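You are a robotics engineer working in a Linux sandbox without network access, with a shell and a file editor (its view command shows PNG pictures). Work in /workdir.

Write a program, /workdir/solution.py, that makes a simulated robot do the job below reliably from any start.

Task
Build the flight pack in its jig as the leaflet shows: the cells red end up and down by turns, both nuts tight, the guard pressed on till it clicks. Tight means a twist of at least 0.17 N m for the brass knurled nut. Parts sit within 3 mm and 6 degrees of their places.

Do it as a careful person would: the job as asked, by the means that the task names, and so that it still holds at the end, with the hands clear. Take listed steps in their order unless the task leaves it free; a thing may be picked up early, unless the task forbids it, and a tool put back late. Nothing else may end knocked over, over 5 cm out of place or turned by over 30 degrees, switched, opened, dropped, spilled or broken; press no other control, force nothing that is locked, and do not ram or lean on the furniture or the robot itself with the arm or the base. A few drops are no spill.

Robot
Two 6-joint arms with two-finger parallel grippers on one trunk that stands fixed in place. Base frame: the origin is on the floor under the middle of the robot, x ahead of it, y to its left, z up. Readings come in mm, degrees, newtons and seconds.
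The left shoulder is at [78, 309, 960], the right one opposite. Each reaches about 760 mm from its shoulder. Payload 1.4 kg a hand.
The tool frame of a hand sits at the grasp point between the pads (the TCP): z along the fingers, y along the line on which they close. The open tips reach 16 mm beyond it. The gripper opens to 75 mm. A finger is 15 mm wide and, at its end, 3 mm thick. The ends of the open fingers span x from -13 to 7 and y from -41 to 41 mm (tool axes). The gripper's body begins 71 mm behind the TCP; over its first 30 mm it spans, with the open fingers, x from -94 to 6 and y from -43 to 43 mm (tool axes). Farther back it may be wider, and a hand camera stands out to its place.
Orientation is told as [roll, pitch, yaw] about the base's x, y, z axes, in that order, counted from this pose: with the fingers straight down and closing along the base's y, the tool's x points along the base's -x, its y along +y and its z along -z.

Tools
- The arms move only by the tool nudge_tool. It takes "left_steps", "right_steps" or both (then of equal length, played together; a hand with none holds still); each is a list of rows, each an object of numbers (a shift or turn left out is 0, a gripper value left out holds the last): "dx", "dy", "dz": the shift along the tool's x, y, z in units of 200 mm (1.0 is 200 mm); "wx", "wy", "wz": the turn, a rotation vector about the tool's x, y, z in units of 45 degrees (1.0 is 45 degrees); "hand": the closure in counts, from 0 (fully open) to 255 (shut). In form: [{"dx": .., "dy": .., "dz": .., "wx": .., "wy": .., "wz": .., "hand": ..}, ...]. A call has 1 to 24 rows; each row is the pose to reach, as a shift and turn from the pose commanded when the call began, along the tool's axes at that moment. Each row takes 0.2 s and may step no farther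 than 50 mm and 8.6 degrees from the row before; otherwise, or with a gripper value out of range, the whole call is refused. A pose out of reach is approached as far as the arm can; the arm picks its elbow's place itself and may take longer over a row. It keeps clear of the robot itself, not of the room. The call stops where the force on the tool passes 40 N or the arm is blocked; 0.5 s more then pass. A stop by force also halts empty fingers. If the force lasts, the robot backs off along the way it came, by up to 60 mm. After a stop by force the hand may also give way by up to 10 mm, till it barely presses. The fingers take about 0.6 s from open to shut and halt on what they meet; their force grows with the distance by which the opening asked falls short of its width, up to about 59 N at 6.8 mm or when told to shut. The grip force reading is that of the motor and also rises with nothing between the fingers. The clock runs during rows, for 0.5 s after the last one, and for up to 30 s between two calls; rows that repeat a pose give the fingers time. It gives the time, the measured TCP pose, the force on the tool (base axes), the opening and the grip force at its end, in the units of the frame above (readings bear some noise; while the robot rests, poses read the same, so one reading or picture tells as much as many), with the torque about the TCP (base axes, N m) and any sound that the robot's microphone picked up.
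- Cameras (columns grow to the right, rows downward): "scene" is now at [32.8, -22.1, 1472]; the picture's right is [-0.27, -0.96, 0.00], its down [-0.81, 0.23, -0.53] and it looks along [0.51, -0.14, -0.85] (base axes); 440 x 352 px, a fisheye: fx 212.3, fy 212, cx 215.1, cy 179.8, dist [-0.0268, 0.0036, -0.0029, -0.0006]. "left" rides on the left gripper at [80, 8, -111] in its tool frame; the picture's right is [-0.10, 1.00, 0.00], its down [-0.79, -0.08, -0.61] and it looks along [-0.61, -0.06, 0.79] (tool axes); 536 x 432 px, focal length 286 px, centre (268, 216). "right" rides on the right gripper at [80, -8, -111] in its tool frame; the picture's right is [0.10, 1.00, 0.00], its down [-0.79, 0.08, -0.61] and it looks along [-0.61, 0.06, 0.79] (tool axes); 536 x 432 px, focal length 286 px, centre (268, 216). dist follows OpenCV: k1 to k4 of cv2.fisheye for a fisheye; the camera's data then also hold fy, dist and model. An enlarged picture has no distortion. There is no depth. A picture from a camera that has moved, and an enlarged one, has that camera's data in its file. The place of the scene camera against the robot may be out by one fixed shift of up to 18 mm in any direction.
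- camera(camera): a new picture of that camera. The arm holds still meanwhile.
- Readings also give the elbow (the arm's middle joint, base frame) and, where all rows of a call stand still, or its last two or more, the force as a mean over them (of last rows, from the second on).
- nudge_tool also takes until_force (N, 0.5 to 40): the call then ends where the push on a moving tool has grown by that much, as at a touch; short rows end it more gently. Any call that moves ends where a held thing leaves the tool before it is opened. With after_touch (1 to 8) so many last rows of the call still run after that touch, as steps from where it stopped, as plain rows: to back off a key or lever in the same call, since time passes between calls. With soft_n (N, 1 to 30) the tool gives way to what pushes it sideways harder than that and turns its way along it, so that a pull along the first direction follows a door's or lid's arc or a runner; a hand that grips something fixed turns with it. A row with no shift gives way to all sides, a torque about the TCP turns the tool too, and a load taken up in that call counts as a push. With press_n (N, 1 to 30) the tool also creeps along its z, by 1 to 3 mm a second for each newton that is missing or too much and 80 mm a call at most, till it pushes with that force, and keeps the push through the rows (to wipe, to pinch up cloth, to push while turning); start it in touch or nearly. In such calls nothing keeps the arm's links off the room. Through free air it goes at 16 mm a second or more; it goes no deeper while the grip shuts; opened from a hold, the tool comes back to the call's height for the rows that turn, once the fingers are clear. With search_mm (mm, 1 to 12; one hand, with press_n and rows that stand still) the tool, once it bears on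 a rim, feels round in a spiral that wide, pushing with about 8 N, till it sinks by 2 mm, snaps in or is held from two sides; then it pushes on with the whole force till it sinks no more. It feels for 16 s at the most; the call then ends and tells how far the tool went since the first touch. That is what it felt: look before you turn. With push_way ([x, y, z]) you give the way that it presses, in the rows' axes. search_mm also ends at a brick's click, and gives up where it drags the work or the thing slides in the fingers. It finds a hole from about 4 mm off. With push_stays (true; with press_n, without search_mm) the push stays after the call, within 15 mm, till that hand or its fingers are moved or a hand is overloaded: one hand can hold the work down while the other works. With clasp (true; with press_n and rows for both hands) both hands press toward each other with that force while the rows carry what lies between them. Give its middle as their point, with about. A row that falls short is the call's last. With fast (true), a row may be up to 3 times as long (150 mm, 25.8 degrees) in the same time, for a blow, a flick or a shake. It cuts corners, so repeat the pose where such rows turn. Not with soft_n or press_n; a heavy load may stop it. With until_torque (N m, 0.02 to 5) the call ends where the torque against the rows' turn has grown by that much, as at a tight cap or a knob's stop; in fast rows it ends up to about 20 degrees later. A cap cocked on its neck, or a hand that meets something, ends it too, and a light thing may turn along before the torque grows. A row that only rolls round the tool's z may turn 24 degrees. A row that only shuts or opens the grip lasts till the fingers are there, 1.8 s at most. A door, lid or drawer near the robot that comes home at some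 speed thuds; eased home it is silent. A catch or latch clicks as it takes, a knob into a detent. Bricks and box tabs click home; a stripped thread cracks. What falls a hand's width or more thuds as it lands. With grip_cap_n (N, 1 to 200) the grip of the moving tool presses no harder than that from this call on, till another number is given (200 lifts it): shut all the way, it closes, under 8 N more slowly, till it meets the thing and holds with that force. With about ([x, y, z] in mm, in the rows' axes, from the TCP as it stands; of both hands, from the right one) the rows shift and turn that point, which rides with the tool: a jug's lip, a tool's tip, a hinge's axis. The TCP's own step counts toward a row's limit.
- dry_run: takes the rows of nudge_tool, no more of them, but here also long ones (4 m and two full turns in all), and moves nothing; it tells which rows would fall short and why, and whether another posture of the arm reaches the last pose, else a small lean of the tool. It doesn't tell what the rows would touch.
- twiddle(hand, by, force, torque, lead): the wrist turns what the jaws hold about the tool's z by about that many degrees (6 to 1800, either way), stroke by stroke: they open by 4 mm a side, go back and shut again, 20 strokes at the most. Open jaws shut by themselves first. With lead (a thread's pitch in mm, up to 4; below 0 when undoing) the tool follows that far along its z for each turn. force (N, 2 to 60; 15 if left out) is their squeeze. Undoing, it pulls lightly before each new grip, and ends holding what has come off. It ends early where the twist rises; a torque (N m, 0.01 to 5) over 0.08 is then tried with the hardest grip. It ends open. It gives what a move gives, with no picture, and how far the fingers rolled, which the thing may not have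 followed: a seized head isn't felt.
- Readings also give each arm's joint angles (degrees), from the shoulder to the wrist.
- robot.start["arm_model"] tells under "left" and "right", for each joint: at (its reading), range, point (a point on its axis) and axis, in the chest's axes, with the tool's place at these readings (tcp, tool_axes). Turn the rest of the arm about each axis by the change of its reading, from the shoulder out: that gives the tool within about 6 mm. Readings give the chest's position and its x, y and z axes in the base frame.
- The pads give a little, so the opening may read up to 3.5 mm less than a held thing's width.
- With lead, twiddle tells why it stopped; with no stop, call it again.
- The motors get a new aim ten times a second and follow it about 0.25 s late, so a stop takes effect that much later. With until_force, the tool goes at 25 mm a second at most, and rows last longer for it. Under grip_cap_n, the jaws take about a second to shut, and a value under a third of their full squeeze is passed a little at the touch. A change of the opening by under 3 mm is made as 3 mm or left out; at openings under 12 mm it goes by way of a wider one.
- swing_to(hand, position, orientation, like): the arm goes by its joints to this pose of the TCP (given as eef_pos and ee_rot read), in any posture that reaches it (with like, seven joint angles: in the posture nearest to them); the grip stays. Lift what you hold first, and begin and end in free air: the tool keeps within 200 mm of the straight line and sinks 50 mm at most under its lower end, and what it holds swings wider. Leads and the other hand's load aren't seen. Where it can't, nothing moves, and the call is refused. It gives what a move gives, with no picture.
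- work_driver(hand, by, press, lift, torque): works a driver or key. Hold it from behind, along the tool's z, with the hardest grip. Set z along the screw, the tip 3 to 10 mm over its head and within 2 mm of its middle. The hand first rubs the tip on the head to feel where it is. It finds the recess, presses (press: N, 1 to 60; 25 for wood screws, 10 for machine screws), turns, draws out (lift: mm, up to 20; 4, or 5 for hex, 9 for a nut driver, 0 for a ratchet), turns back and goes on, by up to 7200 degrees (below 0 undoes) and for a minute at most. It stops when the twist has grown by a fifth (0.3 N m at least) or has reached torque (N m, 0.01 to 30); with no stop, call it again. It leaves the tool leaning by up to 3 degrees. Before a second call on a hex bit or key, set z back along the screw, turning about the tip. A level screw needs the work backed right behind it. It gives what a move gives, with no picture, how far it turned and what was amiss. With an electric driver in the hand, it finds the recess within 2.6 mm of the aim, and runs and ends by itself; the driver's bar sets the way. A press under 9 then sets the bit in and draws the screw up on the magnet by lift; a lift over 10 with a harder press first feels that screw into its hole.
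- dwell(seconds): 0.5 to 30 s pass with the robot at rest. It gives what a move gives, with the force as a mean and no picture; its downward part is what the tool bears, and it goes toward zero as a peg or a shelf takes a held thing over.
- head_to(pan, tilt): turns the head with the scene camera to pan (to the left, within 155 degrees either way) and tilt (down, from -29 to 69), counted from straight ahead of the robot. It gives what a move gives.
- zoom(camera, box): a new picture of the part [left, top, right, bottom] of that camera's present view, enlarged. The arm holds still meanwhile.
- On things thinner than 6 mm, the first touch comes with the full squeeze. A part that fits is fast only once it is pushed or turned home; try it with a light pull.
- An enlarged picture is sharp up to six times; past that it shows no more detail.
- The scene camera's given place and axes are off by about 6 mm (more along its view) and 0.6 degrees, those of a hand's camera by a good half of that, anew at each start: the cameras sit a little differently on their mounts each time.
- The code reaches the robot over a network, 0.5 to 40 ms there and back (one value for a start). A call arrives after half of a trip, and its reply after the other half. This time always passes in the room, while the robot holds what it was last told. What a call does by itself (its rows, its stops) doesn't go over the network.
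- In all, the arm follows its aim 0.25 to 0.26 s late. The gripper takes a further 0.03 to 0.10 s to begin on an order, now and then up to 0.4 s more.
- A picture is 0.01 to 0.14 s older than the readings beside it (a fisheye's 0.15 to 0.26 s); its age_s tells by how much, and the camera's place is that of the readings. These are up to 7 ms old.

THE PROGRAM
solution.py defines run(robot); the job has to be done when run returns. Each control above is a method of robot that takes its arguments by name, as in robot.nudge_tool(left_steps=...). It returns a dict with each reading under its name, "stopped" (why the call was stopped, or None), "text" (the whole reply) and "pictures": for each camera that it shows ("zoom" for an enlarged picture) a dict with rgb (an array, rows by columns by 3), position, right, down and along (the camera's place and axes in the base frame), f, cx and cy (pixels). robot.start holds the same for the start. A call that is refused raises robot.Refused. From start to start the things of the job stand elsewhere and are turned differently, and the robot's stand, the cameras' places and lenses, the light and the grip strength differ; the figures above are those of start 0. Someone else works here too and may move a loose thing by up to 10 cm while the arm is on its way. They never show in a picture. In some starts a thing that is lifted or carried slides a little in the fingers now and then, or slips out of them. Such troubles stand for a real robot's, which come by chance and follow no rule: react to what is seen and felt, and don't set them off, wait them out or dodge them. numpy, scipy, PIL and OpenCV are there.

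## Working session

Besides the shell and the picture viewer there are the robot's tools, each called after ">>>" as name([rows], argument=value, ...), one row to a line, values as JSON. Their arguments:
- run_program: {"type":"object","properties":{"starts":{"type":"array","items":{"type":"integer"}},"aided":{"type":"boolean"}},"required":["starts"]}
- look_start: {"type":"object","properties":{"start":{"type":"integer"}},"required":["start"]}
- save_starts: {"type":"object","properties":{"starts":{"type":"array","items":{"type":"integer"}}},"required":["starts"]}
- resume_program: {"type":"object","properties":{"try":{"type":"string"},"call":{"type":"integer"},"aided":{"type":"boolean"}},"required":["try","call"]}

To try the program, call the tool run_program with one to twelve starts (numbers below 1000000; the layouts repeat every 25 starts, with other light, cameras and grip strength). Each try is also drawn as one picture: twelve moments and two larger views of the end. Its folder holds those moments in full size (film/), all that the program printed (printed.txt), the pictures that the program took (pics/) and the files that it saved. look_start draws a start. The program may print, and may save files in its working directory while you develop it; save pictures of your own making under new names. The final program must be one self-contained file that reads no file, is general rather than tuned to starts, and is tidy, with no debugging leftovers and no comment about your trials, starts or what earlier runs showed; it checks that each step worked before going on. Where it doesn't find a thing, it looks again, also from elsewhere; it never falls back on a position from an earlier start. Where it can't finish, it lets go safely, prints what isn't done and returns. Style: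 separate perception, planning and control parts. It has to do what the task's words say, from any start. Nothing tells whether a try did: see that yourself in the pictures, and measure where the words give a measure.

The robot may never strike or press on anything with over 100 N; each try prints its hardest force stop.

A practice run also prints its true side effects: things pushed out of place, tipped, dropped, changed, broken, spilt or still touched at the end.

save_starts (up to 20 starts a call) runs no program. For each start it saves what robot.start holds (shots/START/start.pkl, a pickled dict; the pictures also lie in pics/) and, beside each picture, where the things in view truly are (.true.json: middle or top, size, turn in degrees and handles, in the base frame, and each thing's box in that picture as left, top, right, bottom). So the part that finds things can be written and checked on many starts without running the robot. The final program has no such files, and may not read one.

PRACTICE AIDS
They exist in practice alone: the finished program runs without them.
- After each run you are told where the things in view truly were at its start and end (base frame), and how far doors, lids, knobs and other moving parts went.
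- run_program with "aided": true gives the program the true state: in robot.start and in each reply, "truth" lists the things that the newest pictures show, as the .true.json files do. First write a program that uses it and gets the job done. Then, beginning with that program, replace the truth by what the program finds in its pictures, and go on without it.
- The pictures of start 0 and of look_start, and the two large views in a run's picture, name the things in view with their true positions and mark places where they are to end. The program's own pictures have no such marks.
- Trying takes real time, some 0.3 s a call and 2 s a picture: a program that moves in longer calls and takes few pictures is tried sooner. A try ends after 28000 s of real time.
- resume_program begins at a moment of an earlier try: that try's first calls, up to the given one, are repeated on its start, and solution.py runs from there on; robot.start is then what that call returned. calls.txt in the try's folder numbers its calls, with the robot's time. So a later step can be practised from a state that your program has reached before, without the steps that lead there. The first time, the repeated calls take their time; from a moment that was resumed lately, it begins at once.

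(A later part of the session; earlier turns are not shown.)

```bash
cd /workdir; cat src/a_base.py src/b_shapes.py src/c_colours.py src/d_parts.py
```

```text
"""Builds the flight pack in its jig.

The file has four parts: geometry (poses, shapes of the parts), perception (finding the parts and
fitting their shapes to the pictures), planning (reach, clearance, grasps) and control (the arms
and the assembly steps). Lengths are in mm, angles in radians unless a name says degrees.
"""
import itertools

import cv2
import numpy as np
from scipy.linalg import block_diag
from scipy.optimize import linprog
from scipy.spatial import ConvexHull
from scipy.spatial.transform import Rotation

cv2.setNumThreads(1)

# ======================================================================================
# Geometry
# ======================================================================================

DEG = np.pi / 180
UP = np.array([0.0, 0.0, 1.0])
FINGERS_DOWN = np.diag([-1.0, 1.0, -1.0])


def unit(v):
    v = np.asarray(v, float)
    return v / np.maximum(np.linalg.norm(v, axis=-1, keepdims=True), 1e-12)


def rot(vector):
    return Rotation.from_rotvec(vector).as_matrix()


def rotvec(matrix):
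    return Rotation.from_matrix(matrix).as_rotvec()


def pose(position=(0, 0, 0), axes=None):
    out = np.eye(4)
    out[:3, 3] = position
    if axes is not None:
        out[:3, :3] = axes
    return out


def flat_pose(x, y, z, yaw=0.0):
    return pose((x, y, z), rot(UP * yaw))


def inverse(t):
    return pose(-t[:3, :3].T @ t[:3, 3], t[:3, :3].T)


def apply(t, points):
    return np.asarray(points, float) @ t[:3, :3].T + t[:3, 3]


def shifted(t, shift):
    return pose(t[:3, 3] + shift, t[:3, :3])


def nudged(t, twist):
    """The pose after a small shift and turn along its own axes."""
    return t @ pose(twist[:3], rot(twist[3:]))


def twist_between(a, b):
    d = inverse(a) @ b
    return np.r_[d[:3, 3], rotvec(d[:3, :3])]


def displaced(tool, error):
    """A pose shifted, and turned about its own origin, along the base axes."""
    return pose(tool[:3, 3] + error[:3], rot(error[3:]) @ tool[:3, :3])


def displacement(a, b):
    return np.r_[b[:3, 3] - a[:3, 3], rotvec(b[:3, :3] @ a[:3, :3].T)]


def blend(a, b, share):
    turn = rotvec(a[:3, :3].T @ b[:3, :3])
    return pose(a[:3, 3] + share * (b[:3, 3] - a[:3, 3]), a[:3, :3] @ rot(turn * share))


def yaw_of(t):
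    return np.arctan2(t[1, 0], t[0, 0])


def tilt_of(t):
    return np.arccos(np.clip(t[2, 2], -1, 1))


def wrap(angle, period=2 * np.pi):
    return (angle + period / 2) % period - period / 2


def orthonormal(matrix):
    u, _, vt = np.linalg.svd(matrix)
    return u @ vt


def spread(shift, turn_deg):
    """Standard deviations of a pose along its own axes."""
    return np.r_[np.broadcast_to(shift, 3), np.broadcast_to(turn_deg, 3) * DEG].astype(float)


class Frame:
    """A pose that may ride on another frame."""

    def __init__(self, local, parent=None):
        self.local = local
        self.parent = parent

    @property
    def world(self):
        return self.local if self.parent is None else self.parent.world @ self.local

    def chain(self):
        return [self] + (self.parent.chain() if self.parent else [])

    def attach(self, parent):
        world = self.world
        self.parent = parent
        self.local = world if parent is None else inverse(parent.world) @ world


class Prism:
    """An upright box (half sizes hx, hy, corner radius r) or cylinder (radius r alone)."""

    def __init__(self, material, z0, z1, x=0.0, y=0.0, hx=None, hy=None, r=0.0, rims='tb', sides=True):
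        self.material, self.z0, self.z1, self.x, self.y, self.r = material, z0, z1, x, y, r
        self.round = hx is None
        self.hx, self.hy = (r, r) if self.round else (hx, hy)
        self.rims, self.sides = rims, sides

    def outline(self, step):
        """Points and tangents along the outline, without the rounded corners of a box."""
        if self.round:
            count = max(12, int(round(2 * np.pi * self.r / step / 4)) * 4)
            a = (np.arange(count) + 0.5) * 2 * np.pi / count
            return self.r * np.c_[np.cos(a), np.sin(a)] + (self.x, self.y), np.c_[-np.sin(a), np.cos(a)]
        points, tangents = [], []
        for axis, half, other in ((0, self.hx, self.hy), (1, self.hy, self.hx)):
            along = stations(self.r - half, half - self.r, step)
            for side in (-other, other):
                p = np.c_[along, np.full(len(along), side)]
                points.append(p if axis == 0 else p[:, ::-1])
                tangents.append(np.tile(np.eye(2)[axis], (len(along), 1)))
        return np.vstack(points) + (self.x, self.y), np.vstack(tangents)

    def skin(self, step):
        """Points spread over the surface."""
        x, y, z = (np.linspace(low, high, int((high - low) / step) + 2)
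                   for low, high in ((-self.hx, self.hx), (-self.hy, self.hy), (self.z0, self.z1)))
        if self.round:
            rim, face = self.outline(step)[0], np.array(box_points(x, y))
            face = face[np.hypot(*face.T) < self.r]
        else:
            rim = np.array(box_points(x, y[[0, -1]]) + box_points(x[[0, -1]], y)) + (self.x, self.y)
            face = np.array(box_points(x[1:-1], y[1:-1])).reshape(-1, 2)
        rings = [(rim, height) for height in z] + [(face + (self.x, self.y), height) for height in z[[0, -1]]]
        return np.vstack([np.c_[xy, np.full(len(xy), height)] for xy, height in rings])

    def uprights(self):
        """Centres of the upright roundings, whose silhouettes depend on the view."""
        if self.round:
            return [(self.x, self.y, 0, 0)]
        return [(self.x + i * (self.hx - self.r), self.y + j * (self.hy - self.r), i, j)
                for i in (-1, 1) for j in (-1, 1)]


def box_points(*spans):
    return list(itertools.product(*spans))


def stations(low, high, step):
    """Evenly spread positions between two ends; short stretches get them closer together."""
    length = high - low
    if length < 0.8:
        return np.zeros(0)
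    count = int(round(max(length / (2 * step), min(length / step * 1.4, 8), 1)))
    return low + length * (np.arange(count) + 0.5) / count


def prism_table(prisms):
    return np.array([[p.x, p.y, p.hx, p.hy, p.z0, p.z1, p.round] for p in prisms], float).reshape(-1, 7)


def slab(origin, inverse_dir, low, high):
    a, b = (low - origin) * inverse_dir, (high - origin) * inverse_dir
    return np.minimum(a, b), np.maximum(a, b)


def prism_spans(table, origin, dirs):
    """Where rays enter and leave each prism, and through which face (0 x, 1 y, 2 end)."""
    x, y, hx, hy, z0, z1, is_round = table.T
    dx, dy, dz = dirs.T[:, :, None]
    x_in, x_out = slab(origin[0], 1 / dx, x - hx, x + hx)
    y_in, y_out = slab(origin[1], 1 / dy, y - hy, y + hy)
    k = is_round > 0
    if k.any():
        ox, oy = origin[0] - x[k], origin[1] - y[k]
        a, b = dx * dx + dy * dy, dx * ox + dy * oy
        disc = b * b - a * (ox * ox + oy * oy - hx[k] ** 2)
        root = np.where(disc > 0, np.sqrt(np.abs(disc)), -1.0)
        x_in[:, k], x_out[:, k] = (-b - root) / a, (-b + root) / a
        y_in[:, k], y_out[:, k] = -np.inf, np.inf
    z_in, z_out = slab(origin[2], 1 / dz, z0, z1)
    t_in = np.maximum(np.maximum(x_in, y_in), z_in)
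    t_out = np.minimum(np.minimum(x_out, y_out), z_out)
    return t_in, t_out, 2 * (t_in == z_in) + (t_in == y_in), 2 * (t_out == z_out) + (t_out == y_out)


class Shape:
    """Solid prisms; the holes pierce the first of them, the marks are painted on."""

    def __init__(self, solids, holes=(), marks=(), step=2.5):
        self.solids, self.holes, self.marks = list(solids), list(holes), list(marks)
        drawn = self.solids + self.marks
        self.table, self.hole_table = prism_table(drawn), prism_table(self.holes)
        self.materials = np.array([MATERIALS.index(p.material) for p in drawn])
        t = self.table
        self.low = np.r_[(t[:, :2] - t[:, 2:4]).min(0), t[:, 4].min()]
        self.high = np.r_[(t[:, :2] + t[:, 2:4]).max(0), t[:, 5].max()]
        self.corners = np.array(box_points(*zip(self.low, self.high)))
        points, tangents, self.upright = [], [], []
        for p in drawn + self.holes:
            xy, tangent = p.outline(step)
            for z in [z for z, rim in ((p.z1, 't'), (p.z0, 'b')) if rim in p.rims]:
                points.append(np.c_[xy, np.full(len(xy), z)])
                tangents.append(np.c_[tangent, np.zeros(len(xy))])
            if p.sides:
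                self.upright += [(*u, p.r, z) for u in p.uprights() for z in stations(p.z0, p.z1, step)]
        self.points, self.tangents = np.vstack(points), np.vstack(tangents)
        self.upright = np.array(self.upright).reshape(-1, 6)
        self.skin = np.vstack([p.skin(max(step, 4.0)) for p in self.solids])
        self.centre = (self.low + self.high) / 2

    def edges(self, eye):
        """Points and tangents of the edges for an eye at that place; the last item tells which count."""
        x, y, i, j, r, z = np.tile(self.upright, (2, 1)).T
        side = np.repeat([1, -1], len(self.upright))
        dx, dy = eye[0] - x, eye[1] - y
        a = np.arctan2(dy, dx) + side * np.arccos(np.clip(r / np.maximum(np.hypot(dx, dy), 1e-6), 0, 1))
        outer = (np.cos(a) * i >= 0) & (np.sin(a) * j >= 0)
        points = np.vstack([self.points, np.c_[x + r * np.cos(a), y + r * np.sin(a), z]])
        tangents = np.vstack([self.tangents, np.tile(UP, (len(x), 1))])
        return points, tangents, np.r_[np.ones(len(self.points), bool), outer]

    def cast(self, origin, dirs):
        """Distance, material, face number and flatness of the first surface along each ray."""
        t_in, t_out, face, _ = prism_spans(self.table, origin, dirs)
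        rows = np.arange(len(dirs))
        if self.holes:
            h_in, h_out, _, h_face = prism_spans(self.hole_table, origin, dirs)
            inside = (h_in <= t_in[:, :1] + 0.01) & (t_in[:, :1] < h_out)
            which, through = inside.argmax(1), inside.any(1)
            t_in[:, 0] = np.where(through, h_out[rows, which], t_in[:, 0])
            face[:, 0] = np.where(through, h_face[rows, which] + 4, face[:, 0])
        t_in[(t_in >= t_out - 0.005) | (t_in < 0)] = np.inf
        first = t_in.argmin(1)
        face = face[rows, first]
        return t_in[rows, first], self.materials[first], first * 8 + face, face % 4 >= 2


class Hull:
    """A convex piece of the gripper; its edges are those of its silhouette."""

    def __init__(self, points, step=1.5):
        self.corners = np.array(points, float)
        hull = ConvexHull(self.corners)
        self.planes = np.unique(hull.equations.round(5), axis=0)
        self.low, self.high = self.corners.min(0), self.corners.max(0)
        rows = []
        for i, j in itertools.combinations(range(len(points)), 2):
            faces = [k for k, face in enumerate(hull.simplices) if i in face and j in face]
            if len(faces) == 2:
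                a, b = self.corners[[i, j]]
                rows += [np.r_[a + unit(b - a) * s, unit(b - a), hull.equations[faces].ravel()]
                         for s in stations(0, np.linalg.norm(b - a), step)]
        self.points, self.tangents, self.face_a, self.face_b = np.split(np.array(rows), [3, 6, 10], axis=1)

    def edges(self, eye):
        return self.points, self.tangents, (self.face_a @ np.r_[eye, 1]) * (self.face_b @ np.r_[eye, 1]) < 0

    def cast(self, origin, dirs):
        slope = dirs @ self.planes[:, :3].T
        t = -(self.planes[:, :3] @ origin + self.planes[:, 3]) / np.where(slope == 0, 1e-12, slope)
        t_in = np.where(slope < 0, t, -np.inf).max(1)
        t_out = np.where(slope >= 0, t, np.inf).min(1)
        zeros = np.zeros(len(dirs), int)
        return np.where((t_in < t_out) & (t_in > 0), t_in, np.inf), zeros + MATERIALS.index('robot'), zeros, zeros > 0


class Body(Frame):
    def __init__(self, name, shape, local, parent=None):
        super().__init__(local, parent)
        self.name, self.shape = name, shape

    @property
    def centre(self):
        return apply(self.world, self.shape.centre)

    @property
    def outline(self):
        return apply(self.world, self.shape.corners)


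# Colour of each material on a level and on an upright face, in a picture where the table top reads 200.
COLOURS = dict(
    table=((200, 200, 200), (150, 150, 150)), robot=((24, 24, 24), (24, 24, 24)), black=((43, 45, 50), (19, 20, 21)),
    grey=((108, 114, 124), (50, 50, 52)), white=((190, 190, 190), (135, 137, 136)),
    steel=((148, 146, 143), (106, 105, 106)), wood=((184, 168, 132), (102, 89, 63)), red=((166, 34, 29), (104, 21, 18)),
    orange=((206, 98, 34), (105, 44, 13)), green=((32, 99, 42), (18, 55, 24)), yellow=((201, 169, 41), (132, 106, 12)),
    copper=((160, 118, 38), (100, 72, 24)), gold=((95, 72, 26), (70, 52, 20)), blue=((79, 98, 121), (40, 50, 63)),
    teal=((32, 118, 100), (30, 84, 69)), brass=((146, 104, 31), (122, 92, 34)))
MATERIALS = list(COLOURS)

POSTS = (-75.0, 75.0)
POCKETS = [(i - 2.5) * 21.5 for i in range(6)]
RACK_HOLES = box_points((-52.0, 0.0, 52.0), (-28.0, 28.0))
CONNECTOR_X = 26.0
POST_TOP = 93.0


def bar(material, height):
    return Prism(material, 0, height, hx=84, hy=13.5, r=3)


def post_holes(radius, height):
    return [Prism(None, 0, height, x=x, r=radius, sides=False) for x in POSTS]


def patch(material, z, **outline):
    return Prism(material, z - 0.1, z + 0.05, rims='t', sides=False, **outline)


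# Each shape has its long axis along x, its red end toward -x and its underside at z = 0.
SHAPES = dict(
    jig=Shape([Prism('grey', 5.5, 14.5, hx=94, hy=24, r=4), Prism('wood', 0, 5.5, hx=109.8, hy=34)],
              [Prism(None, 5.5, 14.5, hx=84.6, hy=14.1, sides=False)],
              [patch('red', 14.55, x=-90, hx=3.9, hy=20), Prism('red', 5.8, 14.1, x=-79, y=-24, hx=13, hy=0.1)]),
    rack=Shape([Prism('wood', 0, 19.6, hx=74, hy=48)],
               [Prism(None, 4, 19.6, x=x, y=y, r=10.1, rims='t', sides=False) for x, y in RACK_HOLES], step=4),
    stand=Shape([Prism('wood', 0, 3.4, hx=62, hy=20)] + [Prism('wood', 3.4, 13.4, x=x, hx=3.9, hy=17.9)
                                                         for x in (-50, 50)], step=4),
    shell=Shape([bar('black', 23.9)] + [Prism(m, 23.9, 54.5, x=x, r=4.45) for m, x in zip(('red', 'steel'), POSTS)]
                + [Prism('steel', 54.5, POST_TOP, x=x, r=2.5, rims='') for x in POSTS],
                [Prism(None, 4, 23.9, x=x, r=9.56, rims='t', sides=False) for x in POCKETS],
                [Prism(('red', 'white')[i % 2], 11.6, 22, x=x, y=y, hx=6.1, hy=0.1)
                 for i, x in enumerate(POCKETS) for y in (-13.5, 13.5)]
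                + [patch('gold', 4.05, x=x, r=4.9) for x in POCKETS]),
    cell=Shape([Prism('teal', 0, 52.7, r=9), Prism('red', 52.7, 63.9, r=9, rims='t'),
                Prism('steel', 63.9, 65, r=4.4, rims='t', sides=False)],
               marks=[Prism('steel', -0.05, 0.1, r=7.2, rims='b', sides=False)]),
    spacer=Shape([bar('orange', 9.8)],
                 [Prism(None, 0, 9.8, x=x, r=9.74, sides=False) for x in POCKETS] + post_holes(2.83, 9.8)),
    board=Shape([bar('green', 1.8), Prism('yellow', 1.8, 12, x=CONNECTOR_X, hx=10.5, hy=6.6, r=1.5, rims='b'),
                 Prism('yellow', 12, 19.4, x=CONNECTOR_X, hx=7.8, hy=4, r=1.5, rims='t')], post_holes(2.87, 1.8),
                [patch('copper', 1.8, x=x, y=-9.3, hx=17.1, hy=1.7) for x in (-43, 0, 43)]),
    cover=Shape([bar('blue', 9.7)],
                post_holes(2.72, 9.7) + [Prism(None, 0, 9.7, x=CONNECTOR_X, hx=11.64, hy=7.64, sides=False)]),
    nut=Shape([Prism('brass', 4.5, 12.5, r=11.5, rims='b'), Prism('brass', 4.5, 13, r=11, rims='t', sides=False),
               Prism('brass', 0, 4.5, r=6.5, rims='b', sides=False)], marks=[patch('black', 13, r=2.8)], step=1.2),
    guard=Shape([Prism('red', 0, 14.1, hx=10.4, hy=6.6, r=2)], step=1.5),
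    leaflet=Shape([Prism('table', 0, 290, y=5, hx=220, hy=5)], step=14))

# How many times a shape looks the same in a full turn about its z; 0 for a round one.
SYMMETRY = dict(jig=1, rack=2, stand=2, shell=1, cell=0, spacer=2, board=1, cover=1, nut=0, guard=2)


def resting(name, turn):
    """The pose of a shape that is turned over like that and lies on the plane z = 0, its middle over the origin."""
    shape, axes = SHAPES[name], rot(np.array(turn) * DEG)
    middle = axes @ shape.centre
    return pose((-middle[0], -middle[1], -(shape.corners @ axes.T)[:, 2].min()), axes)


UPRIGHT, OVER, SIDEWAYS = (0, 0, 0), (180, 0, 0), (90, 0, 0)


def finger_piece(sections, sign):
    """Sections give z, the front and back x, and the thickness at front and back."""
    return Hull([(x, sign * t, z) for z, front, back, thick, thin in sections
                 for x, t in ((front, 0), (front, thick), (back, 0), (back, thin))])


FINGER_SECTIONS = [(16, 6.2, -5.8, 2.7, 2.2), (-12.8, 7.8, -26.5, 6.4, 2.5), (-42, 8.6, -46, 17.7, 5),
                   (-68, 9.3, -100, 27.8, 14)]
FINGER_HULLS = {sign: [finger_piece(FINGER_SECTIONS[k:k + 2], sign) for k in range(3)] for sign in (-1, 1)}
PALM_HULLS = [
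    Hull(box_points((-96, 10), (-46, 46), (-105, -67))),
    Hull(box_points((-80, -8), (-36, 36), (-200, -105))),
    Hull([(x, y, z) for x, z in ((64, -92), (100, -120), (82, -146), (0, -130), (0, -110)) for y in (-30, 30)])]
```

```bash
cd /workdir; cat src/e_fit.py src/f_find.py
```

```text
# ======================================================================================
# Perception
# ======================================================================================

TABLE_Z = 740.0
DARK = 14.0
PALETTE = np.array(list(COLOURS.values()), np.float32)
TO_TONE = np.array([[0.3, 0.5, 0.2], [1, -1, 0], [-0.5, -0.5, 1]], np.float32)


def tone(rgb):
    """Logarithmic brightness and two colour ratios."""
    return np.log(np.maximum(rgb, 0) + DARK) @ TO_TONE.T


def likeness(seen, expected):
    """How well tones match, from 0 to 1; shade changes brightness and weakens colour."""
    colour = expected[..., 1:]
    strength = np.linalg.norm(colour, axis=-1)
    way = colour / np.maximum(strength, 1e-3)[..., None]
    miss = seen[..., 1:] - colour
    along = (miss * way).sum(-1)
    across = (miss * miss).sum(-1) - along * along
    cost = (((seen[..., 0] - expected[..., 0]) / 0.55) ** 2 + (along / (0.13 + 0.28 * strength)) ** 2
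            + across / (0.11 + 0.09 * strength) ** 2)
    return 1 / (1 + cost / 3) ** 2


def table_colour(rgb):
    """The commonest bright, nearly neutral colour of a picture."""
    pixels = rgb[::4, ::4].reshape(-1, 3).astype(np.float32)
    t = tone(pixels)
    keep = (t[:, 0] > np.percentile(t[:, 0], 60)) & (np.abs(t[:, 1]) < 0.3) & (np.abs(t[:, 2]) < 0.3)
    return np.median(pixels[keep], axis=0) if keep.sum() > 50 else np.full(3, 170.0, np.float32)


def camera_pose(picture):
    return pose(picture['position'], orthonormal(np.array([picture[k] for k in ('right', 'down', 'along')]).T))


class View:
    """A white-balanced picture and the frame of its camera."""

    def __init__(self, picture, camera):
        self.camera, self.f = camera, picture['f']
        self.centre = np.array([picture['cx'], picture['cy']]) - 0.5
        self.size = np.array(picture['rgb'].shape[1::-1])
        self.raw = picture['rgb']
        self.balance(table_colour(self.raw))

    def balance(self, white):
        self.rgb = self.raw.astype(np.float32) * (200 / np.asarray(white, np.float32))

    def project(self, points):
        local = apply(inverse(self.camera.world), points)
        return self.centre + self.f * local[..., :2] / np.maximum(local[..., 2:], 1.0)

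    def rays(self, pixels):
        flat = (pixels - self.centre) / self.f
        return unit(np.concatenate([flat, np.ones_like(flat[..., :1])], -1) @ self.camera.world[:3, :3].T)

    def at_height(self, pixels, z):
        eye, rays = self.camera.world[:3, 3], self.rays(np.asarray(pixels, float))
        return eye + rays * (z - eye[2]) / rays[..., 2:]

    def inside(self, pixels, border):
        return ((pixels > border) & (pixels < self.size - 1 - border)).all(-1)

    def sample(self, pixels, image=None):
        return cv2.remap(self.rgb if image is None else image, pixels.astype(np.float32), None, cv2.INTER_LINEAR,
                         borderMode=cv2.BORDER_REPLICATE)


def cast(bodies, eye, rays):
    """The first surface along each ray: distance, material, face, flatness and body number."""
    depth = np.where(rays[:, 2] < -0.01, (TABLE_Z - eye[2]) / np.minimum(rays[:, 2], -0.01), 1e4)
    material, face = np.zeros(len(rays), int), np.zeros(len(rays), int)
    level, owner = np.ones(len(rays), bool), np.full(len(rays), -1)
    for number, body in enumerate(bodies):
        back = inverse(body.world)
        origin, dirs = apply(back, eye), rays @ back[:3, :3].T + 1e-9
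        near, far = slab(origin, 1 / dirs, body.shape.low, body.shape.high)
        near, far = near.max(1), far.min(1)
        k = np.flatnonzero((near < far) & (near < depth) & (far > 0))
        if len(k):
            t, m, f, flat = body.shape.cast(origin, dirs[k])
            won = t < depth[k]
            k = k[won]
            depth[k], material[k], face[k], level[k] = t[won], m[won], f[won] + 1000 * (number + 1), flat[won]
            owner[k] = number
    return depth, material, face, level, owner


class Edges:
    """The visible edge points of some bodies in one view, with the colours expected on both sides."""

    def __init__(self, view, targets, bodies):
        self.view, self.targets = view, targets
        eye = view.camera.world[:3, 3]
        points, tangents, owner, index = [], [], [], []
        for number, body in enumerate(targets):
            p, t, counts = body.shape.edges(apply(inverse(body.world), eye))
            points.append(apply(body.world, p[counts]))
            tangents.append(t[counts] @ body.world[:3, :3].T)
            owner.append(np.full(counts.sum(), number))
            index.append(np.flatnonzero(counts))
        self.points, tangents = np.vstack(points), np.vstack(tangents)
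        self.owner, self.index = np.concatenate(owner), np.concatenate(index)
        self.pixels = view.project(self.points)
        along = view.project(self.points + tangents * 0.1) - self.pixels
        self.normals = unit(along)[:, ::-1] * (1, -1)
        self.length = np.linalg.norm(along, axis=1) * 10
        self.keep(view.inside(self.pixels, 4))
        distance = np.linalg.norm(self.points - eye, axis=1)
        self.keep(cast(bodies, eye, unit(self.points - eye))[0] > distance - 0.5)
        offsets = np.array([-2.6, -0.7, 0.7, 2.6])
        beside = self.pixels[:, None] + self.normals[:, None] * offsets[:, None]
        _, material, face, level, _ = (a.reshape(-1, 4) for a in cast(bodies, eye, view.rays(beside).reshape(-1, 3)))
        self.material, self.level = material[:, [0, 3]], level[:, [0, 3]]
        self.tones = tone(PALETTE[self.material, 1 - self.level])
        contrast = np.linalg.norm(self.tones[:, 1] - self.tones[:, 0], axis=1)
        kind = material * 2 + level
        clean = (kind[:, 0] == kind[:, 1]) & (kind[:, 2] == kind[:, 3])
        crease = self.material[:, 0] == self.material[:, 1]
        self.weight = np.where(clean, 1, 0.15) * np.where(crease, 0.5, 1) * np.clip(self.length, 0.2, 1)
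        by_robot = (self.material == MATERIALS.index('robot')).any(1)
        of_robot = np.array([isinstance(body.shape, Hull) for body in targets])[self.owner]
        self.keep((contrast > 0.12) & (face[:, 1] != face[:, 2]) & (of_robot | ~by_robot))

    def keep(self, mask):
        for name, value in list(vars(self).items()):
            if isinstance(value, np.ndarray):
                setattr(self, name, value[mask])

    def __len__(self):
        return len(self.points)

    def scores(self, before, after, tones):
        """How much a step between two tones looks like the expected edge, from 0 to 1."""
        step, wanted = after - before, tones[..., 1, :] - tones[..., 0, :]
        size = np.linalg.norm(step, axis=-1) + 1e-6
        cosine = (step * wanted).sum(-1) / (size * np.linalg.norm(wanted, axis=-1))
        a, b = likeness(before, tones[..., 0, :]), likeness(after, tones[..., 1, :])
        match = np.sqrt(np.maximum(a, b) * (0.1 + 0.9 * np.minimum(a, b)))
        return match * np.clip(0.45 + 0.55 * cosine, 0.05, 1) * size / (size + 0.15)

    def search(self, reach):
        """Edge candidates along each normal: their offsets in pixels and their scores."""
        steps = np.arange(-reach - 4, reach + 4.01, 0.5)
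        line = self.pixels[:, None] + self.normals[:, None] * steps[:, None]
        sideways = (self.normals[:, ::-1] * (1, -1))[:, None]
        rgb = sum(self.view.sample(line + sideways * k) for k in (-1.2, 0, 1.2)) / 3
        tones = tone(rgb)
        n = len(steps)
        before = (tones[:, 2:n - 14] + tones[:, 4:n - 12]) / 2
        after = (tones[:, 12:n - 4] + tones[:, 14:n - 2]) / 2
        slope = 2 * (rgb[:, 8:n - 6] - rgb[:, 6:n - 8]) + 2 * (rgb[:, 9:n - 5] - rgb[:, 5:n - 9]) \
            + (rgb[:, 10:n - 4] - rgb[:, 4:n - 10])
        slope = np.linalg.norm(slope, axis=-1)
        left, middle, right = slope[:, :-2], slope[:, 1:-1], slope[:, 2:]
        peak = (middle >= left) & (middle > right) & (middle > 18)
        score = np.where(peak, self.scores(before, after, self.tones[:, None]), 0)
        offset = steps[8:n - 8] + 0.25 * (right - left) / np.maximum(2 * middle - left - right, 1e-6)
        best = np.argsort(-score, axis=1)[:, :4]
        self.score = np.take_along_axis(score, best, 1)
        self.offset = np.where(self.score > 0, np.take_along_axis(offset, best, 1), 1e3)

    def pull(self):
        """Pixels that each point moves along its normal for each mm of shift in the world."""
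        camera = self.view.camera.world
        local = apply(inverse(camera), self.points)
        slant = (self.normals * local[:, :2]).sum(1) / local[:, 2]
        return (np.c_[self.normals, -slant] * self.view.f / local[:, 2:]) @ camera[:3, :3].T

    def jacobian(self, frames):
        pull = self.pull()
        out = np.zeros((len(self), 6 * len(frames)))
        for k, frame in enumerate(frames):
            sign = np.array([float(frame in body.chain()) for body in self.targets])[self.owner]
            sign -= frame in self.view.camera.chain()
            world = frame.world
            moment = np.cross(self.points - world[:3, 3], pull)
            out[:, 6 * k:6 * k + 6] = sign[:, None] * np.c_[pull @ world[:3, :3], moment @ world[:3, :3]]
        return out

    def choose(self, predicted, width):
        """The likeliest candidate of each point: its offset and the trust in it."""
        fit = self.score / (1 + ((self.offset - predicted[:, None]) / width) ** 2) ** 2
        best = fit.argmax(1)[:, None]
        return np.take_along_axis(self.offset, best, 1)[:, 0], np.take_along_axis(fit, best, 1)[:, 0]

    def best_shift(self, reach):
        """The shift of all points in the picture, up to so many pixels, that suits the edges best."""
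        stride = max(1.5, reach / 14)
        tones = tone(cv2.GaussianBlur(self.view.rgb, (0, 0), 0.5 * stride))
        k = np.linspace(0, len(self) - 1, min(len(self), 260)).astype(int)
        grid = np.arange(-reach, reach + 0.1, stride)
        shifts = np.stack(np.meshgrid(grid, grid), -1).reshape(-1, 2)
        spots, gap = self.pixels[k, None] + shifts, self.normals[k, None] * (1 + 0.6 * stride)
        score = self.scores(self.view.sample(spots - gap, tones), self.view.sample(spots + gap, tones),
                            self.tones[k, None])
        ways = (np.arctan2(*self.normals[k].T) // (np.pi / 4)).astype(int) % 4
        total = (1 / np.sqrt(np.bincount(ways)[ways])) @ score
        return shifts[np.argmax(total * (1 - 0.1 * (shifts ** 2).sum(1) / reach ** 2))]


class Fit:
    """Moves the free frames, within their spreads, till the bodies' edges lie on those in the views."""

    NOISE = 1.0

    def __init__(self, views, targets, bodies, free):
        self.views, self.targets, self.bodies = views, targets, bodies
        self.frames = list(free)
        self.prior = [frame.local.copy() for frame in self.frames]
        self.stiffness = np.diag(1 / np.concatenate([free[frame] for frame in self.frames]) ** 2)
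        self.information = self.stiffness
        self.edges = []

    def move(self, step):
        for k, frame in enumerate(self.frames):
            frame.local = nudged(frame.local, step[6 * k:6 * k + 6])

    def solve(self, jacobian, offset, weight):
        strain = np.concatenate([twist_between(p, f.local) for p, f in zip(self.prior, self.frames)])
        weighted = jacobian.T * (weight / self.NOISE ** 2)
        self.information = weighted @ jacobian + self.stiffness
        return np.linalg.solve(self.information, weighted @ offset - self.stiffness @ strain)

    def coarse(self, reach_mm, targets=None, views=None):
        """Brings the targets near their place in each view by a plain search in the picture."""
        rows, offsets = [], []
        for view in views or self.views:
            edges = Edges(view, targets or self.targets, self.bodies)
            if len(edges) > 12:
                scale = np.median(np.linalg.norm(edges.pull(), axis=1))
                rows.append(edges.jacobian(self.frames))
                offsets.append(edges.normals @ edges.best_shift(min(reach_mm * scale, 120)))
        if rows:
            offset = np.concatenate(offsets)
            self.move(self.solve(np.vstack(rows), offset, np.full(len(offset), 2 / len(offset))))
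        return self

    def refine(self, *reaches):
        """One round of edge search for each reach in pixels."""
        for reach in reaches:
            self.edges = [e for e in (Edges(view, self.targets, self.bodies) for view in self.views) if len(e)]
            if not self.edges:
                break
            for edges in self.edges:
                edges.search(reach)
            blocks = [edges.jacobian(self.frames) for edges in self.edges]
            jacobian, weight = np.vstack(blocks), np.concatenate([e.weight for e in self.edges])
            step = np.zeros(jacobian.shape[1])
            for width in np.geomspace(reach, max(0.9, reach / 6), 7):
                chosen = [e.choose(block @ step, width) for e, block in zip(self.edges, blocks)]
                offset, trust = (np.concatenate(c) for c in zip(*chosen))
                step = self.solve(jacobian, offset, weight * trust / max(1, width / 2) ** 2)
            for edges, block in zip(self.edges, blocks):
                edges.found, edges.trust = edges.choose(block @ step, 1.5)
                edges.miss = edges.found - block @ step
            self.move(step)
        return self

    def support(self, body, views=None):
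        """The share of a body's visible edge that was found where the fit has it, and its point count."""
        found = total = 0.0
        for edges in self.edges:
            if views is None or edges.view in views:
                mine = edges.owner == self.targets.index(body)
                found += edges.weight[mine] @ (edges.trust[mine] > 0.16)
                total += edges.weight[mine].sum()
        return found / max(total, 1e-6), total

    def covariance(self, frame):
        k = 6 * self.frames.index(frame)
        return np.linalg.inv(self.information)[k:k + 6, k:k + 6]


SORTED_MATERIALS = ('table', 'black', 'grey', 'wood', 'red', 'orange', 'green', 'yellow', 'blue', 'teal', 'brass')
LOOKALIKES = dict(brass=('wood', 'gold', 'copper', 'yellow', 'orange'), red=('orange',), blue=('grey',),
                  green=('teal',), teal=('green',), black=('grey',))


def image_grid(view, stride):
    columns, rows = (np.arange(0, size, stride) + (stride - 1) / 2 for size in view.size // stride * stride)
    return np.stack(np.meshgrid(columns, rows), -1)


class Map:
    """Where each material shows in some views, as seen from above; what known bodies explain is left out."""

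    CELL = 2.0

    def __init__(self, views, low, high):
        self.views = views
        self.xy = np.stack(np.meshgrid(*(np.arange(a, b, self.CELL) for a, b in zip(low, high)), indexing='ij'), -1)
        palette = tone(np.array([COLOURS[name][0] for name in SORTED_MATERIALS], np.float32))
        self.chances, self.layers = [], {}
        for view in views:
            chance = likeness(tone(view.sample(image_grid(view, 2)))[:, :, None], palette) ** 2
            self.chances.append(chance / (chance.sum(-1, keepdims=True) + 0.003))

    def explain(self, bodies):
        self.layers = {}
        for view, chance in zip(self.views, self.chances):
            rays = view.rays(image_grid(view, 2)).reshape(-1, 3)
            _, material, _, _, owner = cast(bodies, view.camera.world[:3, 3], rays)
            material = np.where(owner >= 0, material, -1).reshape(chance.shape[:2])
            for k, name in enumerate(SORTED_MATERIALS):
                explained = np.isin(material, [MATERIALS.index(m) for m in (name, 'robot', *LOOKALIKES.get(name, ()))])
                chance[..., k] *= cv2.dilate(explained.astype(np.uint8), np.ones((3, 3))) == 0

    def dark_line(self, start, way, across, length, turns, slides):
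        """The nearest marked dark line on the table from a start; it runs square to the way, give or take the turns."""
        along, lines = np.arange(-length / 2, length / 2, 6.0), []
        for turn, slide in itertools.product(turns, slides):
            axes = rot(UP * (way + turn))
            points = start + np.array(box_points(across, along + slide, [0])) @ axes.T
            light = np.full(len(points), np.nan)
            for view in self.views:
                pixels = view.project(points)
                seen = tone(view.sample(pixels.reshape(len(across), -1, 2)))[..., 0].ravel()
                light = np.where(view.inside(pixels, 0), seen, light)
            light = light.reshape(len(across), -1)
            dip = np.nan_to_num(np.clip(np.minimum(light[:-8], light[8:]) - light[4:-4], -0.05, 0.15)).mean(1)
            lines += [(d, a, pose(start + axes @ (a, slide, 0), axes)) for d, a in zip(dip, across[4:-4])]
        strongest = max(line[0] for line in lines)
        nearest = min(a for d, a, _ in lines if d >= 0.6 * strongest)
        return max((line for line in lines if line[1] <= nearest + 8), key=lambda line: line[0])[2]

    def layer(self, name, height):
        if (name, height) not in self.layers:
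            points = np.dstack([self.xy, np.full(self.xy.shape[:2], TABLE_Z + height)])
            out = np.zeros(self.xy.shape[:2], np.float32)
            for view, chance in zip(self.views, self.chances):
                pixels = view.project(points)
                plane = np.ascontiguousarray(chance[..., SORTED_MATERIALS.index(name)])
                out = np.maximum(out, view.sample((pixels - 0.5) / 2, plane) * view.inside(pixels, 0))
            self.layers[name, height] = out
        return self.layers[name, height]

    def stencils(self, shape, rest):
        """Weights for each material and height of a shape seen from above, with a margin that counts against it."""
        half = int(np.linalg.norm(apply(rest, shape.corners)[:, :2], axis=1).max() / self.CELL) + 5
        line = np.arange(-half, half + 1) * self.CELL
        spots = np.stack(np.meshgrid(line, line, [0.0], indexing='ij'), -1).reshape(-1, 3)
        eye, back = UP * 5000, inverse(rest)
        depth, material, _, _ = shape.cast(apply(back, eye), unit(spots - eye) @ back[:3, :3].T + 1e-9)
        hit = np.isfinite(depth).reshape(len(line), -1)
        height = np.round((5000 - np.minimum(depth, 5000)) / 5).reshape(hit.shape) * 5
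        masks = {}
        for name in SORTED_MATERIALS:
            mine = hit & (material.reshape(hit.shape) == MATERIALS.index(name))
            for z in np.unique(height[mine]):
                if (mine & (height == z)).sum() >= min(10, hit.sum() / 4):
                    masks[name, z] = (mine & (height == z)).astype(np.float32)
        total = sum(np.sqrt(mask.sum()) for mask in masks.values())
        out = {key: mask / np.sqrt(mask.sum()) / total for key, mask in masks.items()}
        main = max(masks, key=lambda key: masks[key].sum())
        margin = (cv2.dilate(masks[main], np.ones((7, 7))) > 0) & (cv2.dilate(masks[main], np.ones((3, 3))) == 0)
        margin &= ~hit | (material.reshape(hit.shape) != MATERIALS.index(main[0]))
        out[main] = out[main] - 0.6 * margin / max(margin.sum(), 1)
        return out

    def candidates(self, shape, rest, yaws, count):
        """The likeliest places of a shape that rests in that way, with their scores."""
        stencils = self.stencils(shape, rest)
        best, best_yaw = np.full(self.xy.shape[:2], -1.0), np.zeros(self.xy.shape[:2])
        for yaw in yaws:
            score = 0
            for key, stencil in stencils.items():
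                middle = (len(stencil) - 1) / 2
                turn = cv2.getRotationMatrix2D((middle, middle), yaw / DEG, 1)
                turned = cv2.warpAffine(stencil.astype(np.float32), turn, stencil.shape)
                score = score + cv2.filter2D(self.layer(*key), -1, turned, borderType=cv2.BORDER_CONSTANT)
            best_yaw[score > best] = yaw
            best = np.maximum(best, score)
        found = []
        for _ in range(count):
            at = np.unravel_index(best.argmax(), best.shape)
            if best[at] < 0.08:
                break
            found.append((best[at], flat_pose(*self.xy[at], TABLE_Z, best_yaw[at]) @ rest))
            best[np.linalg.norm(self.xy - self.xy[at], axis=-1) < 14] = -1
        return found


def agreement(body, views, bodies):
    """How well the colours inside a body's outline match it, from 0 to 1; each material has a say."""
    match, materials = [], []
    for view in views:
        corners = view.project(body.outline)
        low, high = np.maximum(corners.min(0), 0), np.minimum(corners.max(0), view.size - 1)
        if (high - low).min() > 3:
            stride = max(1.0, np.sqrt(np.prod(high - low) / 5000))
            grid = np.stack(np.meshgrid(*(np.arange(a, b, stride) for a, b in zip(low, high))), -1)
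            _, material, _, level, owner = cast(bodies, view.camera.world[:3, 3], view.rays(grid).reshape(-1, 3))
            expected = PALETTE[material, 1 - level]
            mine = owner == bodies.index(body)
            match.append(likeness(tone(view.sample(grid)).reshape(-1, 3), tone(expected))[mine])
            materials.append(material[mine])
    if not sum(map(len, match)):
        return 0.0
    match, materials = np.concatenate(match), np.concatenate(materials)
    return float(np.average(match, weights=np.bincount(materials)[materials] ** -0.5))
```

```bash
cd /workdir; cat src/g_scene.py src/h_kin.py
```

```text
FLAT = spread((6, 6, 0.01), (0.01, 0.01, 6))
PROPPED = spread((6, 6, 0.5), (3, 4, 6))
LOOSE_PARTS = ('shell', 'board', 'spacer', 'cover', 'nut', 'nut', 'guard')


class Trouble(Exception):
    """A step did not work out as planned."""


def fisheye_pixels(picture, directions):
    """Where directions in a fisheye camera's axes show in its picture."""
    across = np.hypot(directions[:, 0], directions[:, 1])
    angle = np.arctan2(across, directions[:, 2])
    radius = angle * (1 + sum(k * angle ** (2 * i + 2) for i, k in enumerate(picture['dist'])))
    flat = directions[:, :2] * (radius / np.maximum(across, 1e-9))[:, None]
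    return flat * (picture['f'], picture['fy']) + (picture['cx'], picture['cy'])


def zoom_box(pixels, size, least):
    """A box of the picture's proportions round some pixels, at least that wide and inside the picture."""
    size = np.asarray(size, float)
    low, high = np.clip(pixels.min(0), 0, size), np.clip(pixels.max(0), 0, size)
    half = size / 2 * min(1, max(((high - low) / size).max(), least / size[0]))
    middle = np.clip((low + high) / 2, half, size - half)
    return [int(v) for v in np.r_[middle - half, middle + half]]


class Scene:
    """What is known of the things on the table, and the head camera that looks at them."""

    TILT_DEG = 58

    def __init__(self, robot):
        self.robot = robot
        self.bodies, self.walls, self.leaflet = [], [], None
        self.lens = self.head = self.camera = self.white = None

    def named(self, name):
        return [body for body in self.bodies if body.name == name]

    def aim_head(self):
        self.robot.head_to(pan=0, tilt=self.TILT_DEG)
        self.robot.dwell(seconds=1)
        self.lens = self.robot.camera(camera='scene')['pictures']['scene']
        given = camera_pose(self.lens)
        self.head = Frame(pose(given[:3, 3]))
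        self.camera = Frame(pose(axes=given[:3, :3]), self.head)

    def view(self, points, least=74):
        """An enlarged picture from the head that holds these points."""
        pixels = fisheye_pixels(self.lens, apply(inverse(self.camera.world), points))
        box = zoom_box(pixels, self.lens['rgb'].shape[1::-1], least)
        view = View(self.robot.zoom(camera='scene', box=box)['pictures']['zoom'], self.camera)
        if self.white is not None:
            view.balance(self.white)
        return view

    def overview(self):
        """Enlarged pictures of the whole table."""
        views = [self.view(np.array(box_points((340, 740), (y - 170, y + 170), [TABLE_Z]))) for y in (-330, 0, 330)]
        return views, Map(views, (300, -600), (770, 600))

    def find(self, name, chart, rests=(UPRIGHT,), others=()):
        """The best supported new body of that kind on a map, or None."""
        shape, turns = SHAPES[name], SYMMETRY[name]
        best, best_quality = None, 0.25
        for rest in rests:
            step = 5 if shape.high[0] > 30 else 12
            yaws = np.arange(0, 360 / max(turns, 1) if turns or rest == SIDEWAYS else 1, step) * DEG
            candidates = chart.candidates(shape, resting(name, rest), yaws, 3)
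            for score, place in candidates:
                if score < 0.7 * candidates[0][0]:
                    break
                body = Body(name, shape, place)
                if name == 'board':
                    self.raise_to(body, 14)
                quality = self.settle(body, chart.views, self.bodies + [*others, body],
                                      PROPPED if name == 'board' else FLAT)
                if quality > best_quality:
                    best, best_quality = body, quality
        return best

    def raise_to(self, body, height):
        """Slides a body along the head camera's line of sight till its origin is at that height."""
        ray = body.local[:3, 3] - self.camera.world[:3, 3]
        body.local = shifted(body.local, ray * (TABLE_Z + height - body.local[2, 3]) / ray[2])

    def drape(self, board):
        """Lays the board on whatever is under it."""
        others = np.vstack([apply(b.world, b.shape.skin) for b in self.bodies if b is not board])
        for _ in range(3):
            flat = flat_pose(*board.local[:2, 3], TABLE_Z, yaw_of(board.local))
            under = apply(inverse(flat), others)
            under = np.vstack([under[(np.abs(under) < (84, 15, 26)).all(1)], board.shape.corners * (1, 1, 0)])
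            x_slope, y_slope, height = linprog([6, 0, 1], -np.c_[under[:, :2], np.ones(len(under))], -under[:, 2],
                                               bounds=[(-0.25, 0.25), (-0.1, 0.1), (0, None)]).x
            board.local = pose(board.local[:3, 3], flat[:3, :3] @ rot(np.arctan([y_slope, -x_slope, 0])))
            self.raise_to(board, height)

    def settle(self, body, views, bodies, freedom=FLAT):
        """Fits one body to the views and tells how well it is borne out, from 0 to 1."""
        stand = Frame(pose(body.centre, rot(UP * yaw_of(body.world))))
        body.attach(stand)
        fit = Fit(views, [body], bodies, {stand: freedom}).coarse(14).refine(8, 5, 3, 2)
        body.attach(None)
        share, count = fit.support(body)
        return share * min(1, count / 20) * agreement(body, views, bodies)

    def fill_rack(self, views):
        """A cell for each hole of the rack that shows one, the right way up."""
        rack, = self.named('rack')
        cells = [Body('cell', SHAPES['cell'], rack.world @ pose((x, y, 4))) for x, y in RACK_HOLES]
        self.bodies += cells
        for cell, (x, y) in zip(cells, RACK_HOLES):
            options = [rack.world @ pose((x, y, 4)) @ resting('cell', rest) for rest in (UPRIGHT, OVER)]
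            scores = []
            for cell.local in options:
                scores.append(agreement(cell, views, self.bodies))
            cell.local = options[int(np.argmax(scores))]
            if max(scores) < 0.2:
                self.bodies.remove(cell)

    def survey(self):
        """Finds the fixtures, the parts and the edges of the room, and corrects the head camera's height and tilt."""
        views, chart = self.overview()
        for name in ('jig', 'rack', 'stand') + LOOSE_PARTS:
            body = self.find(name, chart)
            if body is None and name in ('jig', 'rack'):
                raise Trouble(f'the {name} was not found')
            if body is not None:
                before = len(self.bodies)
                self.bodies.append(body)
                if name == 'rack':
                    self.fill_rack(views)
                chart.explain(self.bodies[before:])
        for board in self.named('board'):
            self.drape(board)
        self.adjust(views)
        self.find_room(chart)
        return views

    def adjust(self, views):
        rack, = self.named('rack')
        free = {self.head: spread((0.01, 0.01, 12), (0.6, 0.6, 0.01))}
        for body in self.bodies:
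            if body.name == 'cell':
                body.attach(rack)
            else:
                free[body] = (PROPPED if body.local[2, 3] > TABLE_Z + 0.5 else FLAT) * (3, 3, 1, 1, 1, 1)
        Fit(views, self.bodies, self.bodies, free).refine(5, 3, 2, 2)
        for cell in self.named('cell'):
            cell.attach(None)

    def find_room(self, chart):
        """The walls of the corner and the leaflet show as dark lines where they meet the table."""
        jig = self.named('jig')[0].world[:3, 3]
        self.walls = [chart.dark_line(jig, way * DEG, np.arange(280, 500, 2.5), 260, [0], [way * 6.5])
                      for way in (-45, 45)]
        foot = chart.dark_line(jig, 0, np.arange(90, 240, 2.0), 430, np.arange(-6, 6.1) * DEG, np.arange(-40, 41, 10))
        self.leaflet = Body('leaflet', SHAPES['leaflet'], foot @ flat_pose(0, 0, 0, -90 * DEG))


# ======================================================================================
# Planning
# ======================================================================================

MOVING_JOINTS = [0, 1, 3, 4, 5, 6]


def skew(v):
    return np.array([[0, -v[2], v[1]], [v[2], 0, -v[0]], [-v[1], v[0], 0]])


class Kinematics:
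    """Forward and inverse kinematics of one arm, in the terms of its readings."""

    def __init__(self, start, side):
        model = start['arm_model'][side]
        chest = pose(start['chest position'], orthonormal(np.array(start['chest axes']).T))
        self.zero = np.array(model['at'])[MOVING_JOINTS] * DEG
        self.limits = np.array(model['range'])[MOVING_JOINTS] * DEG
        self.points = apply(chest, np.array(model['point'])[MOVING_JOINTS])
        self.axes = unit(np.array(model['axis'])[MOVING_JOINTS] @ chest[:3, :3].T)
        self.tool = chest @ pose(model['tcp'], orthonormal(np.array(model['tool_axes']).T))
        tool, points, axes = self.chain(np.array([0, 0, 90, 90, 90, 0]) * DEG)
        self.base = points[0]
        self.signs = np.sign([axes[0, 2], axes[4, 0], axes[5, 2]])
        wrist = np.r_[points[5, :2], points[4, 2]]
        self.wrist = apply(inverse(tool), wrist)
        self.shoulder = np.array([points[1, 0] - self.base[0], points[1, 2]])
        self.upper = points[2, 2] - points[1, 2]
        fore = points[3] - points[2]
        self.fore, self.fore_angle = np.hypot(fore[0], fore[2]), np.arctan2(fore[0], fore[2])
        self.link = points[3, 2] - wrist[2]

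    def chain(self, q):
        t, points, axes = np.eye(4), [], []
        for point, axis, angle in zip(self.points, self.axes, q - self.zero):
            points.append(apply(t, point))
            axes.append(t[:3, :3] @ axis)
            k = skew(axis)
            turn = np.eye(3) + np.sin(angle) * k + (1 - np.cos(angle)) * k @ k
            t = t @ pose(point - turn @ point, turn)
        return t @ self.tool, np.array(points), np.array(axes)

    def forward(self, q):
        return self.chain(q)[0]

    def jacobian(self, q):
        """Shift and turn of the tool along the base axes for each joint."""
        tool, points, axes = self.chain(q)
        return np.vstack([np.cross(axes, tool[:3, 3] - points).T, axes.T])

    def solve(self, tools):
        """Joint angles for one or many tool poses, and the angle left to the nearest limit."""
        axes = tools[..., :3, :3]
        wrist = tools[..., :3, 3] + axes @ self.wrist
        dx, dy = wrist[..., 0] - self.base[0], wrist[..., 1] - self.base[1]
        swing = np.arctan2(dy, dx)
        m = axes @ FINGERS_DOWN
        c, s = np.cos(swing)[..., None], np.sin(swing)[..., None]
        row0, row1 = c * m[..., 0, :] + s * m[..., 1, :], c * m[..., 1, :] - s * m[..., 0, :]
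        pitch = np.arctan2(row0[..., 2], m[..., 2, 2])
        side = np.arcsin(np.clip(-row1[..., 2], -1, 1))
        roll = np.arctan2(row1[..., 0], row1[..., 1])
        r = np.hypot(dx, dy) + self.link * np.sin(pitch) - self.shoulder[0]
        z = wrist[..., 2] + self.link * np.cos(pitch) - self.shoulder[1]
        cosine = (r * r + z * z - self.upper ** 2 - self.fore ** 2) / (2 * self.upper * self.fore)
        bend = np.arccos(np.clip(cosine, -1, 1))
        q2 = np.arctan2(r, z) - np.arctan2(self.fore * np.sin(bend), self.upper + self.fore * np.cos(bend))
        q3 = bend - self.fore_angle + np.pi / 2
        q = np.stack([self.signs[0] * swing, q2, q3, pitch + np.pi - q2 - q3, np.pi / 2 + self.signs[1] * side,
                      self.signs[2] * roll], -1)
        room = np.minimum(q - self.limits[:, 0], self.limits[:, 1] - q).min(-1)
        return q, np.minimum(room, np.where(cosine < 1, (bend - 14 * DEG) / 2, 1 - cosine - 7 * DEG))

    def exact(self, tool):
        q = self.solve(tool)[0]
        for _ in range(2):
            at = self.forward(q)
            miss = np.r_[tool[:3, 3] - at[:3, 3], 200 * rotvec(tool[:3, :3] @ at[:3, :3].T)]
            j = self.jacobian(q) * np.repeat([1, 200], 3)[:, None]
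            q = q + np.linalg.solve(j.T @ j + 20 * np.eye(6), j.T @ miss)
        return q



    def fused(self, angles, tool):
        """The posture that suits both the rounded joint readings and the rounded pose reading."""
        scale = 1 / spread(0.1, 0.04)
        j = self.jacobian(angles) * scale[:, None]
        miss = displacement(self.forward(angles), tool) * scale
        return angles + np.linalg.solve(j.T @ j + np.eye(6) / (0.04 * DEG) ** 2, j.T @ miss)
```

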